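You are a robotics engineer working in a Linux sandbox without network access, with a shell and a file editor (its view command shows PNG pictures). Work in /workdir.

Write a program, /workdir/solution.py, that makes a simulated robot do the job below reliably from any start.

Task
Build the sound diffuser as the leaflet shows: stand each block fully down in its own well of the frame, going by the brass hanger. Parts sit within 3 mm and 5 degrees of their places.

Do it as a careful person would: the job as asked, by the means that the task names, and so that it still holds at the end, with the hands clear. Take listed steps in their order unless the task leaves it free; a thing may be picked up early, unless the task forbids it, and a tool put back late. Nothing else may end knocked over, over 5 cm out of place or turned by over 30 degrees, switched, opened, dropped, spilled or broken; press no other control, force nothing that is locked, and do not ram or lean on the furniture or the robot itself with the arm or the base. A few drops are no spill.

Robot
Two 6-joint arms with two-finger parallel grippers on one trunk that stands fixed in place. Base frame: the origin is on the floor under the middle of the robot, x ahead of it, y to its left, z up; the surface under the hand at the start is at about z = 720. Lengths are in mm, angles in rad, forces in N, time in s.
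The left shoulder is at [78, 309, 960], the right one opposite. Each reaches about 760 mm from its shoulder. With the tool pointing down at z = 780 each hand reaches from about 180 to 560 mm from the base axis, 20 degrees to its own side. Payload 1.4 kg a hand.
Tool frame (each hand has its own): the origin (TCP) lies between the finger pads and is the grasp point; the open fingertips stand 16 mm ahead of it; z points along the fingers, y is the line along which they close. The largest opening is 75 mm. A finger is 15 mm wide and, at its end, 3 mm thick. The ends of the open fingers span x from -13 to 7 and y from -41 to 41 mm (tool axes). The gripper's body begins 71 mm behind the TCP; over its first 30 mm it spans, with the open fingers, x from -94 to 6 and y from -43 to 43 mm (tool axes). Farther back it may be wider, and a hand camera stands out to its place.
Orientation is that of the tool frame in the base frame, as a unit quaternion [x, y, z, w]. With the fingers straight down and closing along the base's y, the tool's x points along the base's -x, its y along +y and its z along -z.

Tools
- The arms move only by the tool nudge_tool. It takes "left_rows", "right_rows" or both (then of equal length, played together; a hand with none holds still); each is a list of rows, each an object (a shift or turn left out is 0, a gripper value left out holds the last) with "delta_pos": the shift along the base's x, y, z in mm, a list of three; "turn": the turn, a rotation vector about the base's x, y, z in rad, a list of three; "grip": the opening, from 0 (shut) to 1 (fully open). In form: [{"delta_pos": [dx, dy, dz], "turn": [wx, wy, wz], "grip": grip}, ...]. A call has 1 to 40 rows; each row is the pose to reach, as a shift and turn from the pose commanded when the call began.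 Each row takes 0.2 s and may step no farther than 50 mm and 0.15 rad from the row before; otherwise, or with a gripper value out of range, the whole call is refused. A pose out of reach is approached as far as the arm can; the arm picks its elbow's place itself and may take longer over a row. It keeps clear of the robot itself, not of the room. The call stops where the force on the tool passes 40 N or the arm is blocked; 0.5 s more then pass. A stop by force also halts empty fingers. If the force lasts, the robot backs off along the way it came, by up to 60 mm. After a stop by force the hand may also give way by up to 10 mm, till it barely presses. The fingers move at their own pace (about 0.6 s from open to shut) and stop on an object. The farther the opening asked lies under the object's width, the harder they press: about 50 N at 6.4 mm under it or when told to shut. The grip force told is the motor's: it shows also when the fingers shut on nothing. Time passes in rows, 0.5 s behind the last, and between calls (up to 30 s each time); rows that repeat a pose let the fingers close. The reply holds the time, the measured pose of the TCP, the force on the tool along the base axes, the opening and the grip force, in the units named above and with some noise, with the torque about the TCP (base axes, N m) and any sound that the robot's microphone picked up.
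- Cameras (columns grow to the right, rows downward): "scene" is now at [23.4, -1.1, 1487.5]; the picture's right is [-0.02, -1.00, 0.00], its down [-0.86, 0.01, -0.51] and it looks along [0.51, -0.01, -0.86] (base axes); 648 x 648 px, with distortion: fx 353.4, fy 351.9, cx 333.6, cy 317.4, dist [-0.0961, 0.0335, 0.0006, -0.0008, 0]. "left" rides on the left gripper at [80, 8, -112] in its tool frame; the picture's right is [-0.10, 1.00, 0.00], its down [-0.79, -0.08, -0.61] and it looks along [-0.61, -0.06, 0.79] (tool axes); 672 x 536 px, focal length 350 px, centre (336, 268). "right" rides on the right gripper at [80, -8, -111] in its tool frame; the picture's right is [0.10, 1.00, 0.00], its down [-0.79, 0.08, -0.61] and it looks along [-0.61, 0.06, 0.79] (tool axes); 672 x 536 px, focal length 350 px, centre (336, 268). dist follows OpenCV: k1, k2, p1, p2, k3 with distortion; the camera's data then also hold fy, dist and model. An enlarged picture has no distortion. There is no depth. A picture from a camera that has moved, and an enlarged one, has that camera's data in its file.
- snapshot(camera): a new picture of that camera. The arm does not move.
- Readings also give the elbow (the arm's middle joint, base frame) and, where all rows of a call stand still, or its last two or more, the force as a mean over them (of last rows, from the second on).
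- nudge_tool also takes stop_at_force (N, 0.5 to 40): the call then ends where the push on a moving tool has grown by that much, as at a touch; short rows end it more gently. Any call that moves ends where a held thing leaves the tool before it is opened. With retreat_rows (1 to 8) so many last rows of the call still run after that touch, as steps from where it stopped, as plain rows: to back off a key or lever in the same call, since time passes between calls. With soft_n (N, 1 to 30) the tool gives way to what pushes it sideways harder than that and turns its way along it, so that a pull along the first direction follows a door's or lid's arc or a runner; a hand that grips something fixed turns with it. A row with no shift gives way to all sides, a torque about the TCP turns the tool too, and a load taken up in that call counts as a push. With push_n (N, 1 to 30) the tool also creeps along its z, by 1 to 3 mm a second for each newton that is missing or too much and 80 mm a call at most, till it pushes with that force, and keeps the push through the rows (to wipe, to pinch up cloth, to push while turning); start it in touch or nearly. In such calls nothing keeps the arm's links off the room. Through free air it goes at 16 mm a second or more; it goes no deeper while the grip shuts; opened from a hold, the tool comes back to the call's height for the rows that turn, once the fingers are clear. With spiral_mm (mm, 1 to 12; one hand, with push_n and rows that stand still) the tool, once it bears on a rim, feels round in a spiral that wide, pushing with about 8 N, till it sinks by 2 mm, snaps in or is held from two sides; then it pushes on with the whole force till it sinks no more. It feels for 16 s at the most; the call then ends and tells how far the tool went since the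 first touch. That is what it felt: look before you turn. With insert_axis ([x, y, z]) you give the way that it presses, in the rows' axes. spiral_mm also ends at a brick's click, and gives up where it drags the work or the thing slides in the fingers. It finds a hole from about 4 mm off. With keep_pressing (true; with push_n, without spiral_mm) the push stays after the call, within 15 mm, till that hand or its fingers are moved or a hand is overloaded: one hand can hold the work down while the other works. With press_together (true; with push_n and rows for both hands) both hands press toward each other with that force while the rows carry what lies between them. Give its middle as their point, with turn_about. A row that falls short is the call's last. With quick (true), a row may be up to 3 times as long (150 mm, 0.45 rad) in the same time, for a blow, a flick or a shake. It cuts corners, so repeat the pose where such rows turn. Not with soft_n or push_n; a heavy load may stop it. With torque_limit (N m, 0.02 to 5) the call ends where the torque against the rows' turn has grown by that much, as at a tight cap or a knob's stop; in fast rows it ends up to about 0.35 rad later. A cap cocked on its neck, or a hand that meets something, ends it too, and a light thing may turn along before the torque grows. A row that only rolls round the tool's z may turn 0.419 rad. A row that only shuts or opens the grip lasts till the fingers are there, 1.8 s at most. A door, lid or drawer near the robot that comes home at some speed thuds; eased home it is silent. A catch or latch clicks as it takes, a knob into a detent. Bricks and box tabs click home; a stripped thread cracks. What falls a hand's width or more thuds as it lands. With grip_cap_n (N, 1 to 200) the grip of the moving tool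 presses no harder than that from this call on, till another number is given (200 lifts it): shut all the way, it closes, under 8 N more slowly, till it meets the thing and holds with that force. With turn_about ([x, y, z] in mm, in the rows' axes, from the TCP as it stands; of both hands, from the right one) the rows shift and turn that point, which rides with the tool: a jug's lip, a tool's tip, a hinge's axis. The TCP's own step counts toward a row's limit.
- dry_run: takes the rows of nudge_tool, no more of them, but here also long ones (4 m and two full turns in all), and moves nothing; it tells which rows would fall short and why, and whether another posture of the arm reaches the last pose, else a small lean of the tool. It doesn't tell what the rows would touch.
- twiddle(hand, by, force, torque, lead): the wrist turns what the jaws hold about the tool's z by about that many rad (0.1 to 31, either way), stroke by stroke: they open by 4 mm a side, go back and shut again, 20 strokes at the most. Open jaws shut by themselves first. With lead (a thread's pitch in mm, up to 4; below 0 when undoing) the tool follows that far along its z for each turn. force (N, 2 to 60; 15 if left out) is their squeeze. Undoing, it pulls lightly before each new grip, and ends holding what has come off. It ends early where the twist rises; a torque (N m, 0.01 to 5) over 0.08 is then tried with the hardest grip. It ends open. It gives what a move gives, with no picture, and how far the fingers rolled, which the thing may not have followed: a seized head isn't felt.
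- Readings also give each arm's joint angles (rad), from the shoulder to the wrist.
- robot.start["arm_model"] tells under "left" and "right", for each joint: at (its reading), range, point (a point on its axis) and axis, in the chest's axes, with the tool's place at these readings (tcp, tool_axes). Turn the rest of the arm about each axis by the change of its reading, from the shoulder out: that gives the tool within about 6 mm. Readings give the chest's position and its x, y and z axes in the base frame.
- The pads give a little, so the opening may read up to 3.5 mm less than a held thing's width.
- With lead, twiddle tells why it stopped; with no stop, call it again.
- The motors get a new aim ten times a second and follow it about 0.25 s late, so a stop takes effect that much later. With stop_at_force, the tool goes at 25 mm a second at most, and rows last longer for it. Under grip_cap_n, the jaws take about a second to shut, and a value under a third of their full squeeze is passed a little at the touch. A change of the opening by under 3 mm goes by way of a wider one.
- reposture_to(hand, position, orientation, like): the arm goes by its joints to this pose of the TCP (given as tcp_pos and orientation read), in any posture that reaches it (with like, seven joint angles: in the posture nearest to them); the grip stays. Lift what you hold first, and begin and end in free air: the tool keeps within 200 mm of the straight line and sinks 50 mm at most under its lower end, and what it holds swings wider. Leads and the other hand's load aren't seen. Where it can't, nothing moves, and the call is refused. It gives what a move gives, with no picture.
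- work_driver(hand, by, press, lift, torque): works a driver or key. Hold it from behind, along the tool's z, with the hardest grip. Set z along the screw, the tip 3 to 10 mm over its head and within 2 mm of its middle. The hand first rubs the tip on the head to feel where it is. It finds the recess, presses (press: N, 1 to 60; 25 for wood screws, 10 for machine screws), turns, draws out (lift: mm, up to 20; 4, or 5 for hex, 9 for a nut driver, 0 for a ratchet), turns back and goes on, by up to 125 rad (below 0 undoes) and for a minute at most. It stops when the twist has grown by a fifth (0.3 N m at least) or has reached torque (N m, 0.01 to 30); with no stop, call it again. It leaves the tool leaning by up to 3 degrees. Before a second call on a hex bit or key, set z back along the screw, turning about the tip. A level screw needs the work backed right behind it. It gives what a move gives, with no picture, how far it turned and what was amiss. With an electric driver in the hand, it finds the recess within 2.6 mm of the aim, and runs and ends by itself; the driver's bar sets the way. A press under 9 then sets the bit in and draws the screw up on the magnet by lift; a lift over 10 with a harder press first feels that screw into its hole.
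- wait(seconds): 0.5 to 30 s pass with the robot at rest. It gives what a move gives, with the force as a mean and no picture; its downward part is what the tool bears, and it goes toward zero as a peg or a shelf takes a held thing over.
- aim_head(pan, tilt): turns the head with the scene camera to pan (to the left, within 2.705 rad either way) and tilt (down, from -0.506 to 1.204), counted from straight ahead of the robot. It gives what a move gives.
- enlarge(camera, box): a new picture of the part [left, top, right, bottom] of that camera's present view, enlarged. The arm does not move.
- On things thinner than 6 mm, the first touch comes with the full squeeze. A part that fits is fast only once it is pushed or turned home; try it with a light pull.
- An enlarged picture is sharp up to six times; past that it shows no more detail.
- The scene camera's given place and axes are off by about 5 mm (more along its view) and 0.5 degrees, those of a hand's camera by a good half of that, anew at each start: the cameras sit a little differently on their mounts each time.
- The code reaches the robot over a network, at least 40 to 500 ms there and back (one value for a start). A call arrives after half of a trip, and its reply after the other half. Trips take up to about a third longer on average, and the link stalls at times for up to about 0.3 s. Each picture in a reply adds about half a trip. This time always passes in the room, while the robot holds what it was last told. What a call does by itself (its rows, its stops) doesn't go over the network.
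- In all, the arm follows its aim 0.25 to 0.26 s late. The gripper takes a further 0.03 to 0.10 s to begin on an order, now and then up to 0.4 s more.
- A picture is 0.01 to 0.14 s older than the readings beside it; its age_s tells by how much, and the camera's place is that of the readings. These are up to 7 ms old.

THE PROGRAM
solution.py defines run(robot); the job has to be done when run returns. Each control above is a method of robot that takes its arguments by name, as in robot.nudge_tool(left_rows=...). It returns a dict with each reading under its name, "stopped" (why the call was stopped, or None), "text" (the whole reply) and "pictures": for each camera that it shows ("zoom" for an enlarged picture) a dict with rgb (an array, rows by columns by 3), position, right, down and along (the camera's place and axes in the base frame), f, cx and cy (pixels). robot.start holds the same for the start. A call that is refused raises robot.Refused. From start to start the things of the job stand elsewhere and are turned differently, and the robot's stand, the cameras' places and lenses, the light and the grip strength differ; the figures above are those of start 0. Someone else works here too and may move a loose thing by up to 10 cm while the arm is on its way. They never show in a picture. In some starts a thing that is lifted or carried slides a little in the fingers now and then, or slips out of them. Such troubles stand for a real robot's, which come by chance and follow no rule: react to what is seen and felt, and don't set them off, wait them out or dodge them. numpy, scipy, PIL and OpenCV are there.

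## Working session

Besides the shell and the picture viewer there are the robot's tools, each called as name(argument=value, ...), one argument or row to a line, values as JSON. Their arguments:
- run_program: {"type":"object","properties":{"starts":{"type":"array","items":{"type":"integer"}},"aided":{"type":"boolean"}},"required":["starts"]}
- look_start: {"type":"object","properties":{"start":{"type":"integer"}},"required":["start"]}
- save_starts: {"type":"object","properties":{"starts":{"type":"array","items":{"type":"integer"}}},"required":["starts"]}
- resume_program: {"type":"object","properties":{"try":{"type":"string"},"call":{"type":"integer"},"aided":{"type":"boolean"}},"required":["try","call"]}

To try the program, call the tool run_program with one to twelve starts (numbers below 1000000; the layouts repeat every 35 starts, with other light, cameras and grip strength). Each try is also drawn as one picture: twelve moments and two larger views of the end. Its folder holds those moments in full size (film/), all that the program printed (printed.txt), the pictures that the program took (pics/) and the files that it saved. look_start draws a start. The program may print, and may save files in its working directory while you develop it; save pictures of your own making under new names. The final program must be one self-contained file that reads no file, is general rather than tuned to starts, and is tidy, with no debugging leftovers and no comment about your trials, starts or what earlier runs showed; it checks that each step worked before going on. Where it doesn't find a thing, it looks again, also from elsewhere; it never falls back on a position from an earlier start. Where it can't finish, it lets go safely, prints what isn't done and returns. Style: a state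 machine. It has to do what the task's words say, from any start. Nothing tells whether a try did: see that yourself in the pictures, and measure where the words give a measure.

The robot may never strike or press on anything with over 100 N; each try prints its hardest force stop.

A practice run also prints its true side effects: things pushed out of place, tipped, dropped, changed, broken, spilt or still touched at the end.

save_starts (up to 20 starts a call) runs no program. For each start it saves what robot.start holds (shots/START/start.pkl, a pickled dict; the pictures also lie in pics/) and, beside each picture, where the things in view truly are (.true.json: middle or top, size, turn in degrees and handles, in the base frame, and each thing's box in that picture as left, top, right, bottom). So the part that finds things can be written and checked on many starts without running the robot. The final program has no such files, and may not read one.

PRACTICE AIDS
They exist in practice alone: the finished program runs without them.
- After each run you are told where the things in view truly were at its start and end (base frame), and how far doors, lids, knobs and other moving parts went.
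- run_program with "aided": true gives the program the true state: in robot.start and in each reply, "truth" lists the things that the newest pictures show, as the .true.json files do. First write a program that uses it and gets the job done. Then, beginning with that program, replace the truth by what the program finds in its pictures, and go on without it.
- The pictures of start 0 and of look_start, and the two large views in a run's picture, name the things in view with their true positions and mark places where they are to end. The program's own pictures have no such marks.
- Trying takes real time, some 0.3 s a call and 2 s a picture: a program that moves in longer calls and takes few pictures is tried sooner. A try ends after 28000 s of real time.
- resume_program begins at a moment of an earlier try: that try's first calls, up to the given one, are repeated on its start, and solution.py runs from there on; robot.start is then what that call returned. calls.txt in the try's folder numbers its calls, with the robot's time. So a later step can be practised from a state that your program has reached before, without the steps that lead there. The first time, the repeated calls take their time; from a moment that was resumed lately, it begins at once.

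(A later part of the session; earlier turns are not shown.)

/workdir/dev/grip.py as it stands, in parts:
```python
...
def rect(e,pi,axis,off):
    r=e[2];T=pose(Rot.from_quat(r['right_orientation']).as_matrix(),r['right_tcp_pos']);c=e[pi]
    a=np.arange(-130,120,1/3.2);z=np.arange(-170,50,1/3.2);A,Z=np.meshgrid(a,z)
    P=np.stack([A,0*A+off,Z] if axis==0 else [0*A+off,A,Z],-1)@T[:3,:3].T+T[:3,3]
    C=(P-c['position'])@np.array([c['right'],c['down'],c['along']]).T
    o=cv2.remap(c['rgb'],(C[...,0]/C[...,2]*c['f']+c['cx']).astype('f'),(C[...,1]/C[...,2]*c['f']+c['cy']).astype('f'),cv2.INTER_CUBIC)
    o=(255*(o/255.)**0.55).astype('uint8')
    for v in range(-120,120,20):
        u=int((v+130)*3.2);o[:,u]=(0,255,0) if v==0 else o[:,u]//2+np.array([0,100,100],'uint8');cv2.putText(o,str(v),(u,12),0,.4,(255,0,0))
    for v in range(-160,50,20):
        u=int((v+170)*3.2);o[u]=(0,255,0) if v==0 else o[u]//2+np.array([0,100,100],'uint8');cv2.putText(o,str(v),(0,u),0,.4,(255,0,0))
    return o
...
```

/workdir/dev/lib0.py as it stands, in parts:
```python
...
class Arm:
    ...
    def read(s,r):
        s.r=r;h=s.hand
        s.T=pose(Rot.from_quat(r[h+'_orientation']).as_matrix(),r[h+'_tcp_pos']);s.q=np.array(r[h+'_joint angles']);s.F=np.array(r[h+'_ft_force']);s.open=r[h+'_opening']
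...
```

View /tmp/g.png

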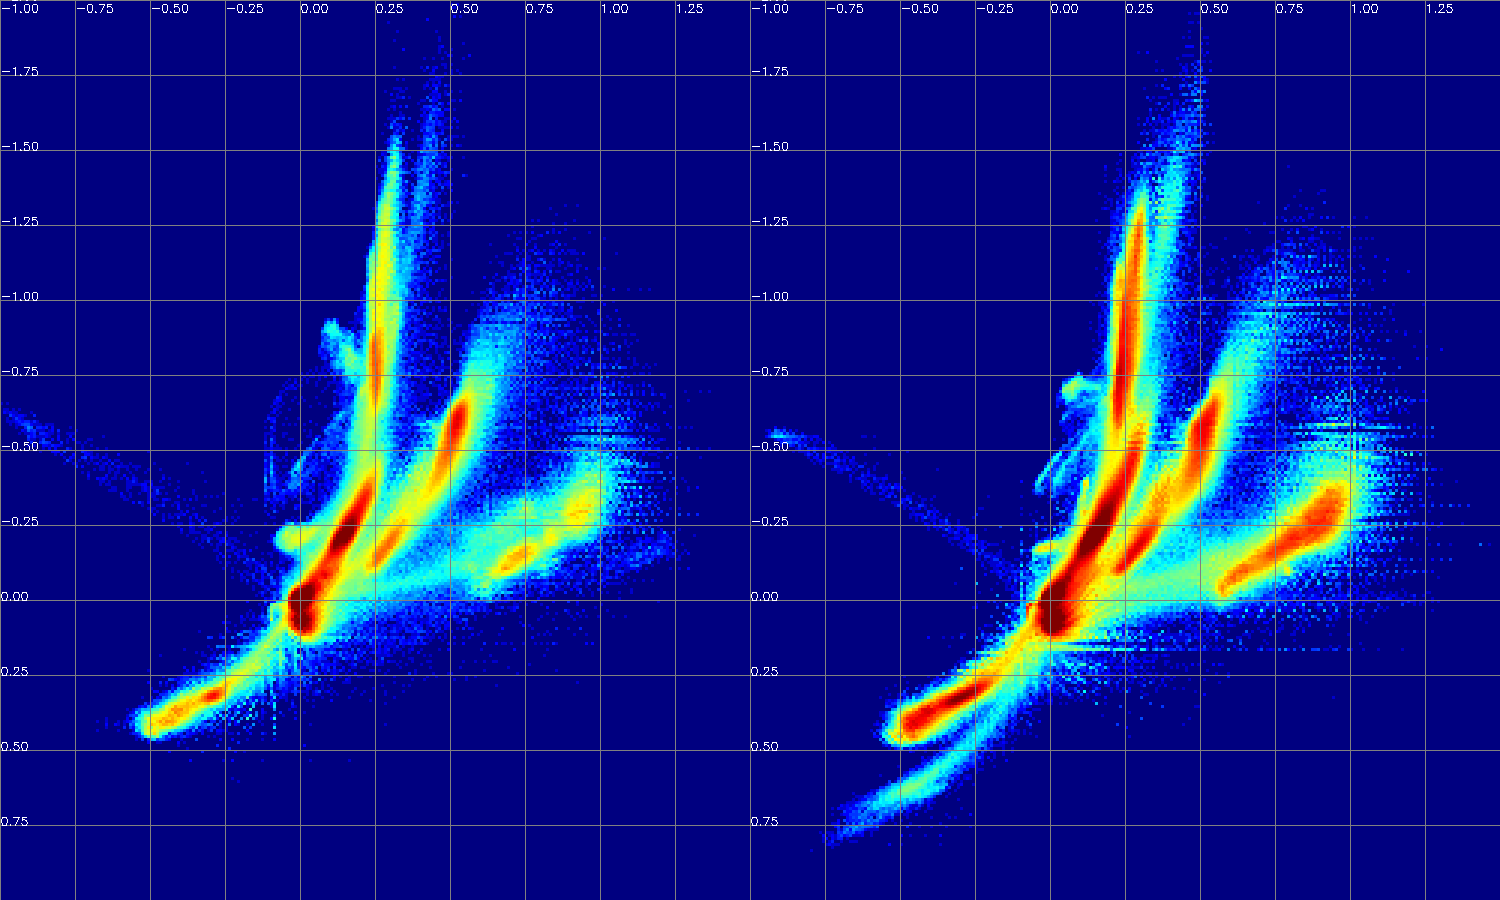

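```bash
cd /workdir; cat > src/a_base.py <<'E'
"""Builds the sound diffuser: stands nine blocks in the wells of the frame as the leaflet shows.

The head camera finds the frame, its hanger, the blocks and the leaflet's plan. The arms' readings are too
rough for the wells, so every grasp and every insertion is steered by fitting box models of the things to
the hand camera's pictures. A state machine (Job, at the end) runs the steps and checks each of them.

Lengths are in mm and angles in rad. A pose is a 4 x 4 matrix; a twist is (shift, turn) about the origin.
"""
import itertools

import cv2
import numpy as np
from scipy.optimize import linear_sum_assignment
from scipy.spatial.transform import Rotation

DEG = np.pi / 180
X, Y, Z = np.eye(3)

TABLE_Z = 720.0
TRAY_FLOOR = 5.0
TRAY_RIM = 12.0
BLOCK_WIDTH = 45.0
BLOCK_CHAMFER = 1.2
BLOCK_HEIGHT = {"brown": 40.0, "yellow": 60.0, "blue": 80.0, "red": 100.0}  # in the order of the leaflet's steps
FRAME_WIDTH = 165.0
FRAME_HEIGHT = 36.0
WELL_PITCH = 50.5
WELL_WIDTH = 46.5
WELL_DEPTH = 24.0
WELLS = list(itertools.product((-1, 0, 1), repeat=2))


# ---------------------------------------------------------------- geometry

def pose(rotation=np.eye(3), position=(0, 0, 0)):
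    matrix = np.eye(4)
    matrix[:3, :3] = rotation
    matrix[:3, 3] = position
    return matrix


def turned(vector):
    return Rotation.from_rotvec(vector).as_matrix()


def turn_of(rotation):
    return Rotation.from_matrix(rotation).as_rotvec()


def inverse(matrix):
    return pose(matrix[:3, :3].T, -matrix[:3, :3].T @ matrix[:3, 3])


def shifted(matrix, shift):
    return pose(matrix[:3, :3], matrix[:3, 3] + shift)


def to_world(matrix, points):
    return points @ matrix[:3, :3].T + matrix[:3, 3]


def to_local(matrix, points):
    return (points - matrix[:3, 3]) @ matrix[:3, :3]


def length(vectors):
    return np.linalg.norm(vectors, axis=-1)


def unit(vectors):
    return vectors / (length(vectors)[..., None] + 1e-12)


def difference(start, end):
    """The shift and the turn that lead from one pose to another."""
    return end[:3, 3] - start[:3, 3], turn_of(end[:3, :3] @ start[:3, :3].T)


def between(start, end, share):
    shift, turn = difference(start, end)
    return pose(turned(turn * share) @ start[:3, :3], start[:3, 3] + shift * share)


def twists(centre, shifts=(), turns=()):
    """Twists, as columns, for the given shifts and for the given turns about centre."""
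    columns = [np.r_[shift, 0, 0, 0] for shift in shifts] + [np.r_[np.cross(centre, turn), turn] for turn in turns]
    return np.array(columns, float).T


def motions(rows, centre):
    """The rigid motions for small twists (one a row), exact in their turn about centre."""
    result = np.tile(np.eye(4), (len(rows), 1, 1))
    result[:, :3, :3] = turned(rows[:, 3:])
    result[:, :3, 3] = rows[:, :3] + np.cross(rows[:, 3:], centre) + centre - result[:, :3, :3] @ centre
    return result


def grid(*axes):
    return np.array(list(itertools.product(*axes)), float)


def spaced(low, high, step):
    return np.linspace(low, high, max(2, int(round((high - low) / step)) + 1))
E
cat > src/b_things.py <<'E'


# ---------------------------------------------------------------- models of the things

CONTOUR, CREASE, RIM, FACE = range(4)


class Outline:
    """Sample points of a thing as one camera sees it, each with its kind and its outward direction."""

    def __init__(self, points, outward, kinds):
        self.points, self.outward, self.kinds = points, outward, kinds

    def __len__(self):
        return len(self.kinds)

    def __getitem__(self, which):
        return Outline(self.points[which], self.outward[which], self.kinds[which])

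    def __add__(self, other):
        return Outline(np.r_[self.points, other.points], np.r_[self.outward, other.outward],
                       np.r_[self.kinds, other.kinds])


class Box:
    """A solid box, as an obstacle and as something that hides other things."""

    def __init__(self, place, size):
        self.pose = place
        self.half = np.array(size, float) / 2

    @property
    def centre(self):
        return self.pose[:3, 3]

    def corners(self):
        return to_world(self.pose, grid((-1, 1), (-1, 1), (-1, 1)) * self.half)

    def top(self):
        return self.centre[2] + np.abs(self.pose[2, :3]) @ self.half

    def distance(self, points):
        """Signed distance of the points from the box."""
        beyond = np.abs(to_local(self.pose, points)) - self.half
        return length(np.maximum(beyond, 0)) + np.minimum(beyond.max(axis=-1), 0)

    def hides(self, eye, points, margin=0.0):
        origin = to_local(self.pose, eye)
        rays = to_local(self.pose, points) - origin + 1e-9
        first, second = (-self.half - margin - origin) / rays, (self.half + margin - origin) / rays
        entry, leave = np.minimum(first, second).max(axis=1), np.maximum(first, second).min(axis=1)
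        return (entry < leave) & (entry < 1) & (leave > 0)


class Thing(Box):
    """A box of one colour whose edges can be matched to pictures."""

    def __init__(self, colour, place, size, chamfer, step):
        super().__init__(place, size)
        self.colour, self.chamfer = colour, chamfer
        axes, edges, faces = np.eye(3), [], []
        for along, a, b in ((0, 1, 2), (1, 2, 0), (2, 0, 1)):
            for sign_a, sign_b, at in grid((-1, 1), (-1, 1), spaced(4 - self.half[along], self.half[along] - 4, step)):
                first, second = sign_a * axes[a], sign_b * axes[b]
                edges.append(((first + second) * (self.half - chamfer) + at * axes[along], first, second))
            inner = [spaced(7 - self.half[k], self.half[k] - 7, 3.5 * step) for k in (a, b)]
            for sign, u, v in grid((-1, 1), *inner):
                faces.append((sign * axes[along] * self.half + u * axes[a] + v * axes[b], sign * axes[along]))
        self.edges, self.faces = np.swapaxes(edges, 0, 1), np.swapaxes(faces, 0, 1)

    def local_outline(self, eye):
        core, first, second = self.edges
        view = unit(eye - core - self.chamfer * (first + second))
        facing = np.array([(view * first).sum(axis=1), (view * second).sum(axis=1)])
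        outward = unit(np.cross(np.cross(first, second), view))
        outward *= np.where((outward * (first + second)).sum(axis=1) < 0, -1, 1)[:, None]
        contour = (facing[0] > 0) != (facing[1] > 0)
        outer = np.where(((outward * (first - second)).sum(axis=1) > 0)[:, None], first, second)
        points = core + self.chamfer * np.where(contour[:, None], outer, (first + second) / 2)
        edges = Outline(points, outward, np.where(contour, CONTOUR, CREASE))[contour | (facing.min(axis=0) > 0.12)]
        points, normals = self.faces
        faces = Outline(points, normals, np.full(len(points), FACE))
        return edges + faces[(unit(eye - points) * normals).sum(axis=1) > 0.25]

    def outline(self, eye):
        local = self.local_outline(to_local(self.pose, eye))
        return Outline(to_world(self.pose, local.points), local.outward @ self.pose[:3, :3].T, local.kinds)

    def freedom(self, shift, turn, lift=0.0, tilt=0.0):
        """How far the thing may be off its pose: along the table, about the vertical, in height, in tilt."""
        return twists(self.centre, (shift * X, shift * Y, lift * Z), (tilt * X, tilt * Y, turn * Z))


class Block(Thing):
    """A block; its z runs along its height. well is the well that it stands in, if any."""

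    def __init__(self, colour, place):
        super().__init__(colour, place, (BLOCK_WIDTH, BLOCK_WIDTH, BLOCK_HEIGHT[colour]), BLOCK_CHAMFER, 4.0)
        self.well = None

    def tilt(self):
        return np.arccos(min(1.0, abs(self.pose[2, 2])))


class Frame(Thing):
    """The frame; once the hanger is known, its x points away from the hanger."""

    def __init__(self, place):
        super().__init__("wood", place, (FRAME_WIDTH, FRAME_WIDTH, FRAME_HEIGHT), 0.0, 6.0)
        rims = []
        for well, inward, at in itertools.product(WELLS, (X, Y, -X, -Y), spaced(-18, 18, 6)):
            middle = np.array([*well, 0]) * WELL_PITCH + self.half[2] * Z
            rims.append((middle - inward * WELL_WIDTH / 2 + at * np.cross(Z, inward), inward))
        self.rims = np.swapaxes(rims, 0, 1)

    def local_outline(self, eye):
        points, inward = self.rims
        outward = unit(np.cross(np.cross(Z, inward), eye - points))
        outward *= np.sign((outward * inward).sum(axis=1))[:, None]
        return super().local_outline(eye) + Outline(points, outward, np.full(len(points), RIM))

    def mouth(self, well):
        """The pose of the middle of a well's opening."""
        return self.pose @ pose(position=np.array([*well, 0]) * WELL_PITCH + self.half[2] * Z)

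    def seat(self, well, colour):
        """The pose of a block that stands fully down in a well."""
        return self.mouth(well) @ pose(position=(BLOCK_HEIGHT[colour] / 2 - WELL_DEPTH) * Z)
E
cat > src/c_vision.py <<'E'


# ---------------------------------------------------------------- pictures

# Each material's colours from lit to shaded, as (log red/green, log blue/green) against the grey table.
HUES = {
    "brown": ((0.21, -0.09), (0.44, -0.38)),
    "yellow": ((0.21, -0.64), (0.36, -1.80)),
    "blue": ((-0.20, 0.27), (-0.55, 0.46)),
    "red": ((0.55, -0.04), (1.05, -0.38)),
    "wood": ((0.08, -0.14), (0.26, -0.46)),
    "cloth": ((0.51, -0.58), (0.75, -1.05)),
    "grey": ((0.00, 0.00), (0.02, 0.11)),
}


def blurred(image, sigma):
    return cv2.GaussianBlur(image, (0, 0), sigma)


def sample(image, pixels):
    """Interpolated values of an image at an array of (column, row)."""
    flat = pixels.reshape(len(pixels), -1, 2).astype(np.float32)
    values = cv2.remap(image, flat, None, cv2.INTER_LINEAR, borderMode=cv2.BORDER_CONSTANT)
    return values.reshape(pixels.shape[:-1] + image.shape[2:])


class Picture:
    """An undistorted picture with its camera's pose and each pixel's share in every material."""

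    def __init__(self, data, cast=None):
        self.rgb = blurred(np.asarray(data["rgb"], np.float32), 0.6)
        self.pose = camera_pose(data)
        self.focal = float(data["f"])
        self.middle = np.array([data["cx"], data["cy"]]) - 0.5
        self.size = np.array(self.rgb.shape[1::-1])
        self.clear = np.ones(self.rgb.shape[:2], np.float32)  # 0 where the robot is in the way
        logs = np.log(blurred(self.rgb, 0.7) + 3)
        self.chroma = logs[..., ::2] - logs[..., 1:2]
        self.cast = self.find_cast() if cast is None else cast
        self.chroma -= self.cast
        self.shares = self.classify()
        self.smoothed = {}

    @property
    def centre(self):
        return self.pose[:3, 3]

    def find_cast(self):
        """The colour of the most common nearly grey surface, which is the table."""
        usable = self.chroma[(self.rgb[..., 1] > 55) & (self.rgb.max(axis=2) < 240)][::7]
        cast = np.array([0.05, -0.12], np.float32)
        for radius in (0.25, 0.15, 0.1, 0.07, 0.07):
            near = usable[length(usable - cast) < radius]
            if len(near):
                cast = np.median(near, axis=0)
        return cast

    def classify(self):
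        misfit = np.array([hue_misfit(self.chroma, name) for name in HUES])
        weights = np.exp((misfit.min(axis=0) - misfit) / 0.025)
        return dict(zip(HUES, weights / weights.sum(axis=0)))

    def project(self, points):
        local = to_local(self.pose, points)
        return local[..., :2] / np.maximum(local[..., 2:], 1.0) * self.focal + self.middle

    def on_plane(self, pixels, height):
        """The points at a height that the pixels show."""
        flat = (np.asarray(pixels, float) - self.middle) / self.focal
        rays = np.concatenate([flat, np.ones_like(flat[..., :1])], axis=-1) @ self.pose[:3, :3].T
        return self.centre + rays * (height - self.centre[2]) / rays[..., 2:]

    def scale(self, points):
        """Pixels to the millimetre at the points."""
        return self.focal / np.maximum(to_local(self.pose, points)[..., 2], 30.0)

    def margin(self, points):
        """How many pixels inside the picture's border the points lie."""
        pixels = self.project(points)
        inside = np.minimum(pixels, self.size - 1 - pixels).min(axis=-1)
        return np.where(to_local(self.pose, points)[..., 2] > 30, inside, -np.inf)

    def normals(self, outline):
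        along = np.cross(outline.outward, unit(outline.points - self.centre))
        pixels = self.project(outline.points)
        normals = unit(self.project(outline.points + along) - pixels)[:, ::-1] * (1, -1)
        return normals * np.sign(((self.project(outline.points + outline.outward) - pixels) * normals).sum(1))[:, None]

    def cover(self, hulls, grow=0):
        """The mask of the pixels that some convex shapes cover, each given by its corners."""
        mask = np.zeros(self.clear.shape, np.uint8)
        for corners in hulls:
            corners = corners[to_local(self.pose, corners)[:, 2] > 10]
            if len(corners) > 2:
                cv2.fillConvexPoly(mask, cv2.convexHull(self.project(corners).round().astype(np.int32)), 1)
        return cv2.dilate(mask, disc(grow)) > 0

    def block_out(self, hulls, grow):
        self.clear[self.cover(hulls, grow)] = 0
        self.smoothed = {}

    def inside_outside(self, colour, sigma):
        """Blurred maps of where a colour is seen, and of where something else is seen."""
        if (colour, sigma) not in self.smoothed:
            share = self.shares[colour]
            self.smoothed[colour, sigma] = blurred(share * self.clear, sigma), blurred((1 - share) * self.clear, sigma)
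        return self.smoothed[colour, sigma]


def camera_pose(data):
    axes = Rotation.from_matrix(np.array([data["right"], data["down"], data["along"]]).T)
    return pose(axes.as_matrix(), data["position"])


def hue_misfit(chroma, name):
    start, end = np.array(HUES[name], np.float32)
    offset, span = chroma - start, end - start
    offset = offset - np.clip(offset @ span / (span @ span), 0, 1)[..., None] * span
    return np.hypot(offset[..., 0], offset[..., 1])


def disc(radius):
    return cv2.getStructuringElement(cv2.MORPH_ELLIPSE, (2 * int(radius) + 1,) * 2)


# ---------------------------------------------------------------- matching models to pictures

def unhidden(picture, thing, things):
    """The part of a thing's outline that none of the other things hides."""
    outline = thing.outline(picture.centre)
    for other in things:
        if other is not thing:
            outline = outline[~other.hides(picture.centre, outline.points, 0.6)]
    return outline


def in_view(picture, thing, things):
    """The part of a thing's outline that the picture can show."""
    outline = unhidden(picture, thing, things)
    outline = outline[picture.margin(outline.points) > 5]
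    if len(outline):
        outline = outline[sample(picture.clear, picture.project(outline.points)) > 0.99]
    return outline


def match(picture, colour, outline, moves, sigma):
    """For each rigid move of an outline, how many of its points agree with the picture's colours."""
    inside, outside = picture.inside_outside(colour, sigma)
    pixels = picture.project(outline.points @ np.swapaxes(moves[:, :3, :3], 1, 2) + moves[:, None, :3, 3])
    normals = picture.normals(outline)
    total = np.zeros(len(moves))
    for kind in np.unique(outline.kinds):
        at, step = pixels[:, outline.kinds == kind], normals[outline.kinds == kind]
        if kind == CONTOUR:
            step = step * (1.0 + 1.2 * sigma)
            total += (sample(inside, at - step) * sample(outside, at + step)).sum(axis=1)
        elif kind == FACE:
            total += 0.6 * (sample(inside, at) - 0.5 * sample(outside, at)).sum(axis=1)
        elif sigma <= 2:
            drop = (sample(picture.rgb, at - 1.5 * step) - sample(picture.rgb, at + 1.5 * step)).sum(axis=2)
            strength = np.clip((drop if kind == RIM else np.abs(drop)) / 50, -0.5, 1)
            total += 0.6 * (strength * sample(inside, at)).sum(axis=1)
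    return total


def find_edges(picture, colour, outline, reach):
    """Looks across each point of an outline for its edge: gives the offsets in pixels and the strengths."""
    step = 0.5
    pixels, normals = picture.project(outline.points), picture.normals(outline)
    offsets = np.arange(-reach - 3, reach + 3 + step, step)
    line = pixels[:, None] + offsets[:, None] * normals[:, None]
    side = (normals[:, ::-1] * (1.2, -1.2))[:, None]
    rgb = (sample(picture.rgb, line - side) + sample(picture.rgb, line) + sample(picture.rgb, line + side)) / 3
    share, clear = sample(picture.shares[colour], line), sample(picture.clear, line)
    drop = np.roll(rgb, 2, axis=1) - np.roll(rgb, -2, axis=1)
    kinds = outline.kinds[:, None]
    slope = np.where(kinds == RIM, np.maximum(drop.sum(axis=2), 0) / 3 ** 0.5, length(drop))
    before, after = np.roll(share, 5, axis=1), np.roll(share, -5, axis=1)
    fitting = np.select([kinds == CONTOUR, kinds == CREASE],
                        [before * (1 - 0.7 * after), before * after], np.maximum(np.roll(share, 3, axis=1), after))
    peak = (slope >= np.roll(slope, 1, axis=1)) & (slope > np.roll(slope, -1, axis=1)) & (np.abs(offsets) <= reach)
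    strength = peak * fitting * (clear > 0.99) * slope ** 2 / (slope ** 2 + np.where(kinds == RIM, 20, 10) ** 2)
    best = (strength * slope ** 0.25 * np.exp(-0.5 * (offsets / reach) ** 2)).argmax(axis=1)
    rows = np.arange(len(best))
    low, top, high = (slope[rows, best + k] for k in (-1, 0, 1))
    fine = np.clip(0.5 * (high - low) / np.maximum(2 * top - low - high, 1e-6), -1, 1)
    return offsets[best] + step * fine, strength[rows, best]


def agreement(pictures, thing, things):
    """The share of a thing's visible points that the pictures bear out, and the number of those points."""
    edges, faces = [], []
    for picture in pictures:
        outline = in_view(picture, thing, things)
        edge, face = outline[outline.kinds != FACE], outline[outline.kinds == FACE]
        if len(edge):
            offsets, strength = find_edges(picture, thing.colour, edge, 3)
            edges.extend((strength > 0.12) & (np.abs(offsets) < 1.0 + 0.5 * picture.scale(edge.points)))
        if len(face):
            faces.extend(sample(picture.shares[thing.colour], picture.project(face.points)) > 0.3)
    if not edges:
        return 0.0, 0
    return np.mean(edges) * (np.sum(faces) + 2) / (len(faces) + 2), len(edges)


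class Fit:
    """Adjusts the poses of things and cameras until the things' edges lie on those in the pictures.

    freedoms lists pairs of bodies (things or pictures) and twists: each twist moves those bodies together
    and is one standard deviation of what is believed beforehand.
    """

    def __init__(self, pictures, things, freedoms):
        self.pictures, self.things = pictures, things
        count = sum(columns.shape[1] for _, columns in freedoms)
        self.basis = {body: np.zeros((6, count)) for body in (*pictures, *things)}
        first = 0
        for bodies, columns in freedoms:
            for body in bodies:
                self.basis[body][:, first:first + columns.shape[1]] = columns
            first += columns.shape[1]
        self.start = {body: body.pose for body in self.basis}
        self.state = np.zeros(count)
        self.covariance = np.eye(count)

    def set(self, state):
        self.state = state
        for body, start in self.start.items():
            body.pose = motions((self.basis[body] @ state)[None], start[:3, 3])[0] @ start

    def search(self, picture, things, widen=1.0):
        """Finds the rough alignment of some things with one picture, by a shrinking random search."""
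        random = np.random.default_rng(0)
        parts, spread = [], []
        for thing in things:
            outline = unhidden(picture, thing, self.things)
            outline = outline[picture.margin(outline.points) > -40][::2]
            if len(outline) > 3:
                basis = self.basis[thing] - self.basis[picture]
                parts.append((thing, outline, basis))
                spread.extend(length(self.jacobian(picture, outline) @ basis))
        if not parts:
            return
        reach = widen * np.median(spread)
        steps = widen * random.normal(size=(1500, len(self.state)))
        steps[0] = 0
        for share in (0.4, 0.3, 0.2, 0.14, 0.1, 0.07, 0.04, 0.02):
            sigma = int(np.clip(round(share * reach), 2, 12))
            scores = -0.25 * (((self.state + steps) / widen) ** 2).sum(axis=1)
            for thing, outline, basis in parts:
                scores += match(picture, thing.colour, outline, motions(steps @ basis.T, picture.centre), sigma)
            best = steps[np.argsort(-scores)[:25]]
            first, second = best[random.integers(len(best), size=(2, 400))]
            noise = 0.7 * share * widen * random.normal(size=first.shape)
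            steps = np.r_[best, first + random.uniform(-0.3, 0.7, (400, 1)) * (second - first) + noise]
        self.set(self.state + best[0])

    @staticmethod
    def jacobian(picture, outline):
        """Pixels across the edge for each part of a twist."""
        local, normals = to_local(picture.pose, outline.points), picture.normals(outline)
        rows = np.c_[normals, -(normals * local[:, :2]).sum(axis=1) / local[:, 2]] * picture.focal / local[:, 2:]
        rows = rows @ picture.pose[:3, :3].T
        return np.c_[rows, np.cross(outline.points, rows)]

    def refine(self, reaches=(6, 4, 3, 2), things=None):
        """Least squares on the edges found within a shrinking reach, in pixels."""
        for reach in reaches:
            found = []
            for picture, thing in itertools.product(self.pictures, things or self.things):
                outline = in_view(picture, thing, self.things)
                outline = outline[outline.kinds != FACE]
                if len(outline):
                    offsets, strength = find_edges(picture, thing.colour, outline, reach)
                    noise = 0.5 + np.where(outline.kinds == CREASE, 0.5, 0.12) * picture.scale(outline.points)
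                    rows = self.jacobian(picture, outline) @ (self.basis[thing] - self.basis[picture])
                    found.append((rows, offsets, noise, strength * (strength > 0.1)))
            if not found:
                return
            rows, offsets, noise, strength = (np.concatenate(part) for part in zip(*found))
            step = np.zeros(len(self.state))
            for slack in (0.6, 0.4, 0.25, 0.15, 0.15):
                outlying = (offsets - rows @ step) / (noise + slack * reach)
                weights = strength / (2 * noise) ** 2 / (1 + outlying ** 2) ** 2
                information = rows.T @ (rows * weights[:, None]) + np.eye(len(step))
                step = np.linalg.solve(information, rows.T @ (weights * offsets) - self.state)
            self.covariance = np.linalg.inv(information)
            self.set(self.state + step)

    def doubt(self, body, reference, point):
        """Standard deviations of a point of one body, and of its turn, as against another body."""
        basis = self.basis[body] - self.basis[reference]
        basis = np.r_[basis[:3] + np.cross(basis[3:].T, point).T, basis[3:]]
        return np.sqrt(np.diag(basis @ self.covariance @ basis.T))
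E
cat > dev/util.py <<'E'
import glob,pickle,time,sys
for f in sorted(glob.glob('/workdir/src/[a-y]_*.py')): exec(compile(open(f).read(),f,'exec'))
np.set_printoptions(precision=2,suppress=True,linewidth=170)
S=[0,1,2,3,4,7,9,10,13,14,17,19]
def from_truth(tr):
    out=[]
    for t in tr:
        if 'diffuser block' in t['name']: out.append(Block(t['name'].split()[0],pose(turned(Z*t['yaw']*DEG),t['centre'])))
        elif 'frame' in t['name']: out.append(Frame(pose(turned(Z*(t['yaw']+90)*DEG),t['centre'])))
    return out
def draw(pic,things,k=1):
    im=cv2.resize((pic.rgb*(0.6+0.4*pic.clear[...,None])).clip(0,255).astype('uint8'),None,fx=k,fy=k,interpolation=cv2.INTER_CUBIC)
    for t in things:
        o=in_view(pic,t,things);o=o[o.kinds!=FACE]
        if not len(o):continue
        off,st=find_edges(pic,t.colour,o,3)
        for p,a,b in zip(pic.project(o.points),off,st):
            cv2.circle(im,tuple((((p+.5)*k-.5)*16).astype(int)),16,(0,255,0) if b>.12 and abs(a)<1.5 else (255,0,255),-1,cv2.LINE_AA,4)
    return im
def sheet(ims,n,w=None,path='/tmp/g.png'):
    if w: ims=[cv2.resize(i,(w,i.shape[0]*w//i.shape[1]),interpolation=cv2.INTER_AREA) for i in ims]
    H=max(i.shape[0] for i in ims);W=max(i.shape[1] for i in ims)
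    ims=[np.pad(i,((0,H-i.shape[0]),(0,W-i.shape[1]),(0,0))) for i in ims]
    while len(ims)%n: ims.append(ims[0]*0)
    cv2.imwrite(path,np.vstack([np.hstack(ims[i:i+n]) for i in range(0,len(ims),n)])[...,::-1])
E
cat > dev/t1.py <<'E'
exec(open('/workdir/dev/util.py').read())
res=[];ims=[]
for s in S:
    d=pickle.load(open(f'runs/005_start{s}/log.pkl','rb'))
    th=from_truth(d['truth']);P=[Picture(t) for t in d['tiles']];T0=P[0].pose
    cam=twists(P[0].centre,10*np.eye(3),0.6*DEG*np.eye(3))
    f=Fit(P,th,[(P,cam)]);f.search(P[1],th);f.refine()
    f=Fit(P,th,[(P,cam)]+[([t],t.freedom(.3,.3*DEG)) for t in th]);f.refine((3,2,2))
    sh,tu=difference(T0,P[0].pose)
    print(s,'cam',sh@T0[:3,:3],tu@T0[:3,:3]/DEG,np.array([agreement(P,t,th)[0] for t in th]),'rms',f.state[6:].std().round(2))
    o=[]
    for h in d['hand']:
        t0=time.time();p=Picture(h['pic']);C0=p.pose;p.clear[330:]=0
        f=Fit([p],th,[([p],twists(to_world(h['T'],np.array([-44,0,-150.])),8*np.eye(3),2.5*DEG*np.eye(3)))]);f.search(p,th);f.refine()
        ag=np.array([agreement([p],t,th) for t in th]);q=(ag[:,0]@ag[:,1])/max(1,ag[:,1].sum())
        T=p.pose@inverse(C0)@h['T'];sh,tu=difference(h['T'],T)
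        res.append(dict(s=s,hand=h['hand'],q=h['q'],T=h['T'],true=T,C0=C0,C=p.pose,ok=q,n=ag[:,1].sum(),cmd=h['cmd'],doubt=f.doubt(p,th[0],T[:3,3])))
        if s in (0,3):print('   ',h['hand'],h['q'],sh,tu/DEG,'%.2f %d %.1fs'%(q,ag[:,1].sum(),time.time()-t0))
        o.append(q)
        if q<.6:ims.append(draw(p,th))
    print('  ',np.array(o))
pickle.dump(res,open('dev/armfit.pkl','wb'))
if ims:sheet(ims[:12],4,448)
E
python3 dev/t1.py
```

```text
0 cam [ -5.17  -9.5  -10.95] [-0.48  0.05 -0.06] [0.46 0.96 0.98 0.97 0.93 0.99 0.96 1.   0.99 0.85] rms 0.26
    left [ 0.38  1.01  0.    0.75  0.92  1.39 -0.37] [ 1.46  2.39 -0.98] [ 3.32 -0.6  -2.61] 0.74 544 0.8s
    left [ 0.18  0.48  0.    1.62  0.88  1.51 -0.35] [2.98 2.33 2.65] [ 2.54  0.86 -3.46] 0.55 487 0.9s
    left [0.13 0.85 0.   0.99 1.12 1.6  0.19] [0.32 0.18 2.69] [ 2.64  0.79 -3.46] 0.96 301 0.7s
    left [0.45 0.65 0.   1.35 0.98 1.6  0.21] [2.61 3.98 1.53] [ 2.77  0.27 -3.57] 0.67 780 0.8s
    left [0.49 1.03 0.   0.67 1.24 1.67 0.47] [2.15 5.16 0.92] [ 3.02 -0.21 -3.15] 0.83 542 0.8s
    right [-0.1   0.79  0.    1.09  1.08  1.54 -0.14] [1.54 2.43 4.83] [0.74 1.47 3.94] 0.64 439 0.6s
    right [0.09 0.09 0.   2.13 0.76 1.61 0.25] [-4.99  3.96  6.34] [ 0.63 -1.19  1.14] 0.57 805 0.8s
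    right [ 0.06  0.67  0.    1.32  0.97  1.56 -0.11] [-5.38  2.6   6.21] [ 0.35 -1.35  1.1 ] 0.71 692 0.8s
    right [-0.13  0.49  0.    1.61  0.88  1.55 -0.15] [-1.46 -2.76  7.39] [0.55 0.65 3.35] 0.61 647 0.7s
    right [0.3  0.56 0.   1.48 0.92 1.61 0.26] [-5.97  4.06  5.48] [ 0.61 -1.22  1.2 ] 0.67 846 0.8s
    right [0.37 0.85 0.   0.99 1.12 1.62 0.33] [-5.27  3.97  4.94] [ 0.58 -1.14  1.15] 0.82 588 0.8s
    right [0.45 0.98 0.   0.77 1.05 1.72 0.39] [-15.76   1.23   2.48] [ 1.14 -1.94 -0.82] 0.64 340 0.6s
   [0.74 0.55 0.96 0.67 0.83 0.64 0.57 0.71 0.61 0.67 0.82 0.64]
1 cam [-0.74 -5.9  -8.93] [ 0.06 -0.31 -0.54] [0.44 0.92 0.96 0.83 0.91 0.98 0.97 1.   0.99 0.99] rms 0.38
   [0.99 0.82 0.61 0.52 0.7  0.66 0.62 0.57 0.67 0.61 0.79 0.7 ]
2 cam [ 0.27 -1.97 -5.7 ] [-0.01 -0.29  0.31] [0.44 0.88 0.76 0.98 0.99 0.92 0.99 0.98 0.98 0.95] rms 0.26
   [0.7  0.59 0.95 0.56 0.57 0.78 0.57 0.7  0.81 0.67 0.74 0.6 ]
3 cam [ 1.92  4.76 -7.58] [0.04 0.   0.43] [0.52 0.9  0.96 0.96 0.97 1.   0.98 1.   0.96 0.97] rms 0.3
    left [0.39 1.07 0.   0.68 0.87 2.06 0.7 ] [ 3.44 -3.56  4.85] [-3.39 -1.9   2.67] 0.99 80 0.5s
    left [0.26 0.7  0.   1.27 1.   1.62 0.27] [ 2.05 -4.77 -0.36] [-0.57 -1.35  4.56] 0.63 732 0.5s
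    left [0.23 1.05 0.   0.62 1.24 1.62 0.23] [ 2.5  -5.24  1.64] [-1.02 -1.18  4.46] 0.65 526 0.5s
    left [0.6  0.89 0.   0.92 1.18 1.66 0.58] [ 1.29 -6.75 -2.34] [-0.45 -1.53  4.61] 0.59 968 0.7s
    left [0.38 1.04 0.   0.65 1.14 1.68 0.37] [ 2.57 -3.24  2.64] [-1.69 -0.88  4.45] 0.66 607 0.6s
    right [-0.24  0.95  0.    0.82  1.05  1.69  0.37] [1.34 1.77 5.97] [-2.67 -0.79  2.25] 0.97 88 0.3s
    right [0.19 0.67 0.   1.32 0.98 1.61 0.2 ] [ 2.88  1.88 12.65] [-1.69 -0.38  3.47] 0.51 747 0.7s
    right [0.17 1.01 0.   0.69 1.2  1.61 0.17] [ 5.64  4.75 11.87] [-1.62  0.19  3.11] 0.62 540 0.6s
    right [0.04 0.23 0.   1.97 0.79 1.6  0.15] [ 2.5  -2.45  4.87] [-1.56 -2.53  2.24] 0.26 601 0.7s
    right [0.4  0.97 0.   0.78 1.06 1.65 0.26] [ 1.86 10.05  6.19] [-2.99 -3.08  1.59] 0.70 667 0.8s
    right [0.47 1.03 0.   0.73 0.82 1.75 0.28] [0.8  6.45 9.69] [-2.57 -2.7   1.26] 0.67 336 0.6s
    right [0.53 1.16 0.   0.61 0.57 1.87 0.29] [-5.49  6.11 11.05] [-2.26 -2.77 -0.43] 0.98 62 0.4s
   [0.99 0.63 0.65 0.59 0.66 0.97 0.51 0.62 0.26 0.7  0.67 0.98]
4 cam [-1.93 -5.89 -1.26] [-0.12  0.22  0.25] [0.45 0.96 0.94 0.97 1.   0.88 0.98 0.97 0.98 1.  ] rms 0.36
   [0.71 0.55 0.76 0.46 0.68 0.8  0.59 0.67 0.45 0.68 0.78 0.75]
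7 cam [ -1.33  -5.   -12.99] [-0.33  0.14 -0.47] [0.45 0.99 0.89 0.97 0.91 0.81 0.96 1.   1.   0.99] rms 0.29
   [0.7  0.84 0.73 0.58 0.59 0.67 0.52 0.61 0.62 0.7  0.8  0.56]
9 cam [ 0.49 -5.53  9.49] [-0.22  0.57 -0.07] [0.44 0.96 0.97 0.98 0.9  0.93 0.82 0.99 0.99 0.71] rms 0.29
   [0.79 0.44 0.64 0.56 0.65 0.64 0.63 0.68 0.68 0.68 0.53 0.56]
10 cam [-1.57  2.14 -3.22] [-0.24 -0.22  0.13] [0.44 0.99 0.83 0.99 0.91 0.99 0.98 0.97 0.98 0.99] rms 0.28
   [0.67 0.47 0.66 0.6  0.71 0.82 0.49 0.61 0.6  0.62 0.62 0.71]
13 cam [-2.98  1.87 -0.51] [0.23 0.56 0.11] [0.39 0.97 0.83 0.99 0.93 0.91 0.98 0.96 0.94 1.  ] rms 0.34
   [0.74 0.51 0.63 0.66 0.58 0.53 0.59 0.59 0.82 0.64 0.48 0.67]
14 cam [ -0.02  -1.79 -10.44] [0.03 0.07 0.44] [0.52 1.   0.89 0.88 0.97 1.   0.98 1.   0.89 0.95] rms 0.37
   [0.73 0.73 0.88 0.58 0.81 0.9  0.71 0.59 0.67 0.61 0.83 0.9 ]
17 cam [ 3.46 -3.16  7.11] [-0.1   0.01 -0.46] [0.5  0.97 0.88 0.95 0.95 0.9  0.98 0.99 0.99 0.61] rms 0.28
   [0.64 0.5  0.63 0.6  0.74 0.65 0.66 0.65 0.7  0.59 0.48 0.8 ]
19 cam [ 0.7  -5.31 -5.24] [-0.92  0.35 -0.03] [0.38 0.97 0.92 0.92 0.99 0.81 0.97 1.   0.97 1.  ] rms 0.3
   [0.75 0.47 0.6  0.48 0.65 0.64 0.55 0.53 0.77 0.61 0.75 0.59]
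```

```bash
cd /workdir; cat > dev/t2.py <<'E'
exec(open('/workdir/dev/util.py').read())
res=pickle.load(open('dev/armfit.pkl','rb'))
ims=[]
for s,i in [(0,9),(3,8),(10,10)]:
    d=pickle.load(open(f'runs/005_start{s}/log.pkl','rb'));th=from_truth(d['truth'])
    p=Picture(d['hand'][i]['pic']);p.pose=[r for r in res if r['s']==s][i]['C']
    ims.append(draw(p,th,2)[:560]);
    o=in_view(p,th[0],th)
    for k in range(3):
        a,b=find_edges(p,'wood',o[o.kinds==k],3);print(k,len(a),np.mean(b>.12),np.mean(abs(a)<1.5))
    print(np.mean(sample(p.shares['wood'],p.project(o[o.kinds==3].points))>.3))
sheet(ims,1)
E
python3 dev/t2.py
```

```text
0 120 0.6083333333333333 0.7583333333333333
1 27 0.0 0.7407407407407407
2 252 0.5714285714285714 0.6865079365079365
0.8
0 109 0.5412844036697247 0.6880733944954128
1 57 0.49122807017543857 0.5614035087719298
2 251 0.30278884462151395 0.30677290836653387
0.75
0 77 0.4675324675324675 0.6883116883116883Traceback (most recent call last):
  File "/workdir/dev/t2.py", line 10, in <module>
    a,b=find_edges(p,'wood',o[o.kinds==k],3);print(k,len(a),np.mean(b>.12),np.mean(abs(a)<1.5))
        ~~~~~~~~~~^^^^^^^^^^^^^^^^^^^^^^^^^^
  File "/workdir/src/c_vision.py", line 174, in find_edges
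    rgb = (sample(picture.rgb, line - side) + sample(picture.rgb, line) + sample(picture.rgb, line + side)) / 3
           ~~~~~~^^^^^^^^^^^^^^^^^^^^^^^^^^
  File "/workdir/src/c_vision.py", line 23, in sample
    flat = pixels.reshape(len(pixels), -1, 2).astype(np.float32)
           ~~~~~~~~~~~~~~^^^^^^^^^^^^^^^^^^^^
ValueError: cannot reshape array of size 0 into shape (0,newaxis,2)
```

View /tmp/g.png

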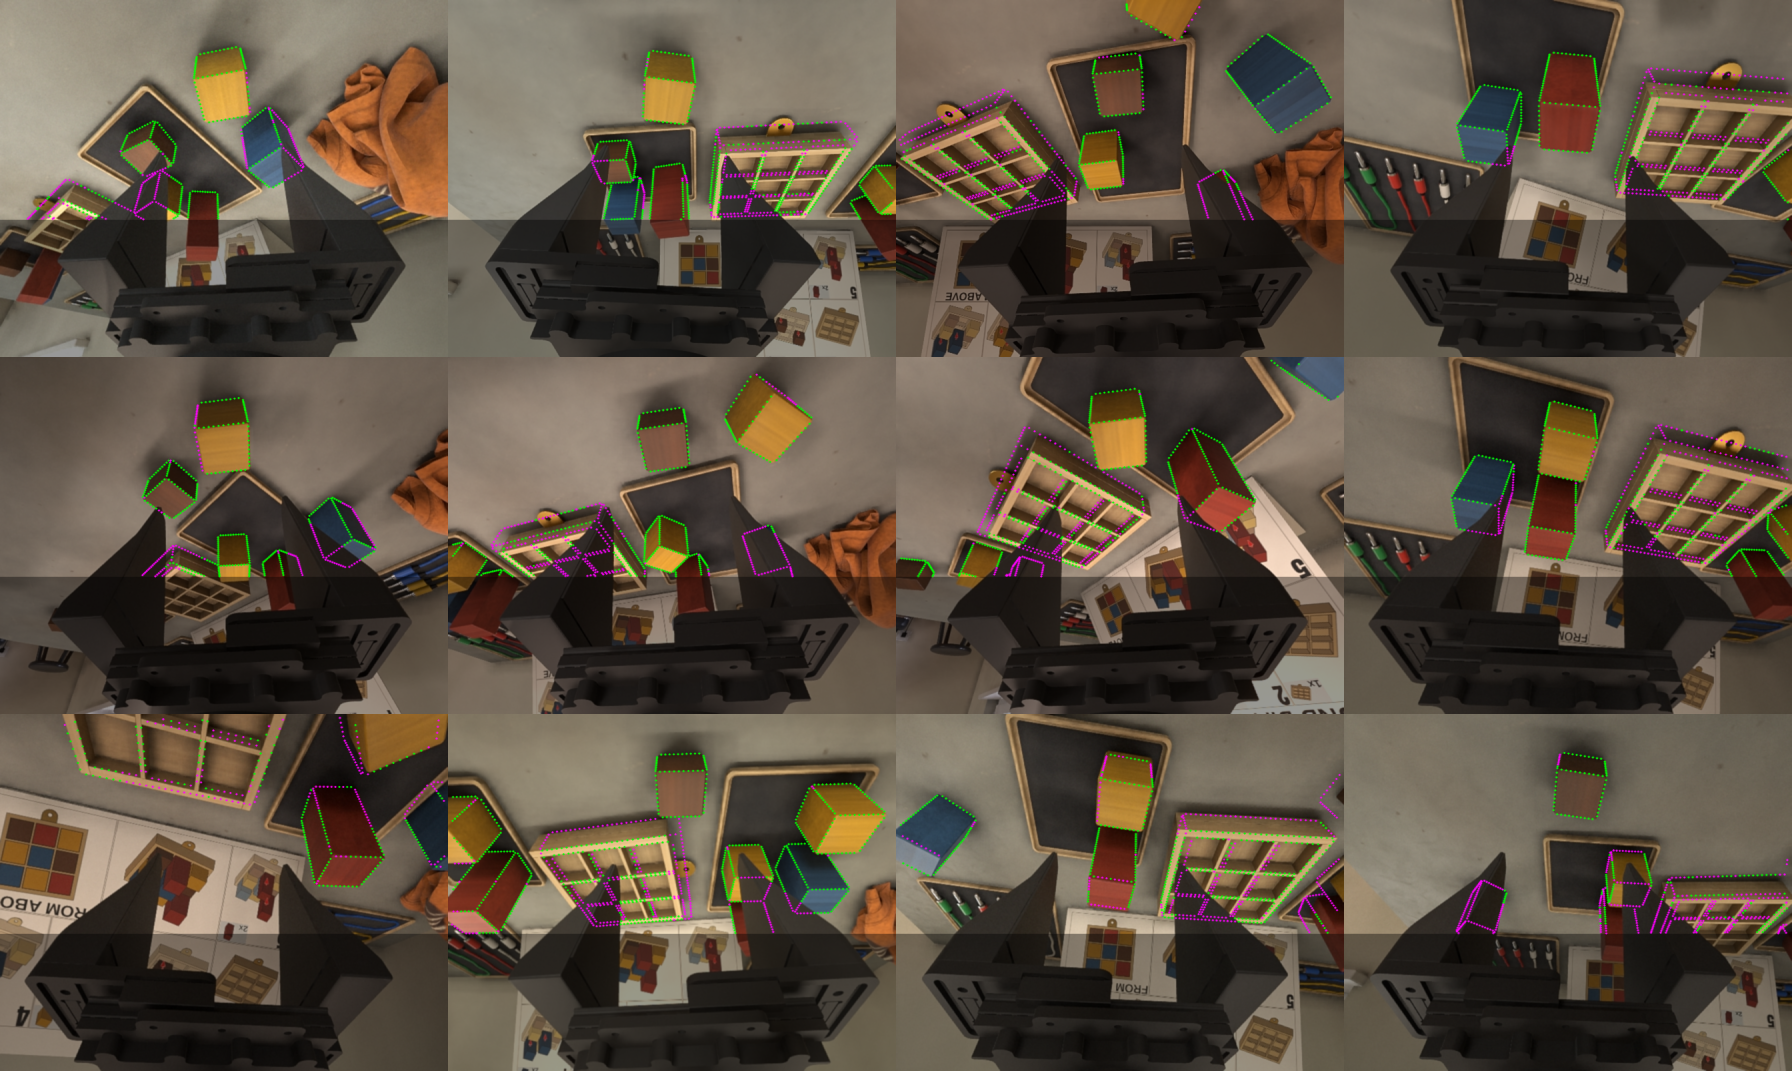

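```bash
cd /workdir; sed -i "s|out.append(Frame(pose(turned(Z\*(t\['yaw'\]+90)\*DEG),t\['centre'\])))|out.append(Frame(pose(turned(Z*(t['yaw']+90)*DEG),t['centre'])@pose(position=14*X)))|" dev/util.py
python3 - <<'E'
import re
p='/workdir/src/c_vision.py';s=open(p).read()
s=s.replace('''    flat = pixels.reshape(len(pixels)''','''    if not pixels.size:
        return np.zeros(pixels.shape[:-1] + image.shape[2:], np.float32)
    flat = pixels.reshape(len(pixels)''')
open(p,'w').write(s)
E
cat > dev/t3.py <<'E'
exec(open('/workdir/dev/util.py').read())
L=pickle.load(open('runs/006_start0/log.pkl','rb'))
out={}
for e in L[:3]:
    p=Picture(e['pic']);p.pose=inverse(e['T'])@p.pose;c=p.centre
    g=p.rgb.mean(2)
    for ang in np.arange(29,47,0.5):
        d=np.array([-np.sin(ang*DEG),0,np.cos(ang*DEG)]);t=np.arange(-.7,.7,.0005)
        v=sample(g,p.project(c+100*(d+t[:,None]*Y)))
        dark=v<88;k=np.flatnonzero(np.diff(dark.astype(int)))
        out.setdefault(ang,[]).append(t[k])
print(c)
for ang,v in out.items():
    if len(v[0])<2 or len(v[2])<2:print(ang,[len(a) for a in v]);continue
    o=[]
    for j in (0,1):
        D=30/(v[2][j]-v[0][j]);P=c+D*(np.array([-np.sin(ang*DEG),0,np.cos(ang*DEG)])+v[0][j]*Y);o.append(P)
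    D=length(o[0][::2]-c[::2])
    print(ang,o[0],o[1],(c[1]+D*v[2][[0,3]]) if len(v[2])>3 else '')
E
python3 dev/t3.py
```

```text
[  79.99   -7.16 -110.44]
29.0 [-2157.59  1178.99  3926.27] [ 29168.57 -29017.16 -52587.62] 
29.5 [-2030.39  1098.55  3619.66] [-inf  inf  inf] 
30.0 [-1795.01   973.46  3137.16] [-29920.01  29782.84  51851.09] 
30.5 [-1950.16  1044.84  3336.08] [-inf  inf  inf] 
31.0 [  3.12 -42.83  17.5 ] [  0.55 -40.55  21.77] [-12.83   7.62]
31.5 [  2.78 -43.44  15.57] [ -0.19 -40.15  20.4 ] [-13.44   8.28]
32.0 [  3.01 -43.77  12.77] [ -1.53 -40.16  20.03] [-13.77   8.6 ]
32.5 [  3.05 -44.18  10.34] [ -3.52 -40.19  20.66] [-14.18   9.09]
33.0 [  2.74 -44.68   8.52] [ -4.89 -40.12  20.26] [-14.68   9.51]
33.5 [  2.8  -45.06   6.19] [ -6.47 -40.14  20.2 ] [-15.06   9.97]
34.0 [  2.86 -45.44   3.91] [ -7.84 -40.14  19.78] [-15.44  10.29]
34.5 [  2.76 -45.82   1.94] [ -9.44 -40.24  19.69] [-15.82  10.77]
35.0 [  2.83 -46.11  -0.24] [-10.33 -40.15  18.56] [-16.11  11.07]
35.5 [  2.74 -46.54  -2.13] [-10.74 -40.05  16.77] [-16.54  11.53]
36.0 [  2.82 -46.81  -4.22] [-12.33 -40.22  16.63] [-16.81  11.88]
36.5 [  2.91 -47.14  -6.27] [-12.95 -40.13  15.17] [-17.14  12.15]
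37.0 [  2.84 -47.61  -8.05] [-13.8  -40.12  14.03] [-17.61  12.65]
37.5 [  3.26 -48.13 -10.43] [-15.13 -40.13  13.52] [-18.13  13.2 ]
38.0 [  3.36 -48.8  -12.34] [-15.95 -40.2   12.37] [-18.8  14. ]
38.5 [  3.3  -49.54 -14.02] [-16.77 -40.11  11.21] [-19.54  35.53]
39.0 [  3.25 -50.27 -15.66] [-17.32 -40.02   9.74] [-20.27  36.07]
39.5 [  3.36 -50.96 -17.47] [-18.37 -40.1    8.89] [-20.96  -1.74]
40.0 [  3.32 -51.65 -19.06] [-19.66 -40.11   8.33] [-21.65  -3.76]
40.5 [  3.29 -52.34 -20.63] [-19.92 -40.01   6.55] [-22.34  -3.85]
41.0 [  3.26 -52.95 -22.17] [-20.94 -40.01   5.67] [-22.95  -3.94]
41.5 [  3.24 -53.61 -23.69] [-21.69 -40.08   4.49] [-23.61  -3.92]
42.0 [  3.08 -54.29 -25.02] [-22.69 -40.08   3.6 ] [-24.29  -3.94]
42.5 [  3.08 -54.92 -26.5 ] [-23.68 -40.23   2.7 ] [-24.92  -3.97]
43.0 [  3.08 -55.54 -27.95] [-24.39 -40.22   1.5 ] [-25.54  -4.11]
43.5 [  3.08 -56.1  -29.39] [-25.37 -40.3    0.59] [-26.1   -4.14]
44.0 [  3.09 -56.7  -30.81] [-25.79 -40.28  -0.89] [-26.7   -4.12]
44.5 [  2.97 -57.32 -32.06] [-27.02 -40.37  -1.54] [-27.32  -4.25]
45.0 [  3.27 -57.77 -33.72] [-27.96 -40.52  -2.48] [-27.77  -4.23]
45.5 [  3.16 -58.38 -34.94] [-28.9  -40.52  -3.43] [-28.38  -4.25]
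46.0 [  3.33 -58.85 -36.41] [-29.83 -40.6   -4.38] [-28.85  -4.28]
46.5 [  3.23 -59.44 -37.6 ] [-30.19 -40.58  -5.88] [-29.44  -4.36]/workdir/dev/t3.py:17: RuntimeWarning: divide by zero encountered in scalar divide
  D=30/(v[2][j]-v[0][j]);P=c+D*(np.array([-np.sin(ang*DEG),0,np.cos(ang*DEG)])+v[0][j]*Y);o.append(P)
```

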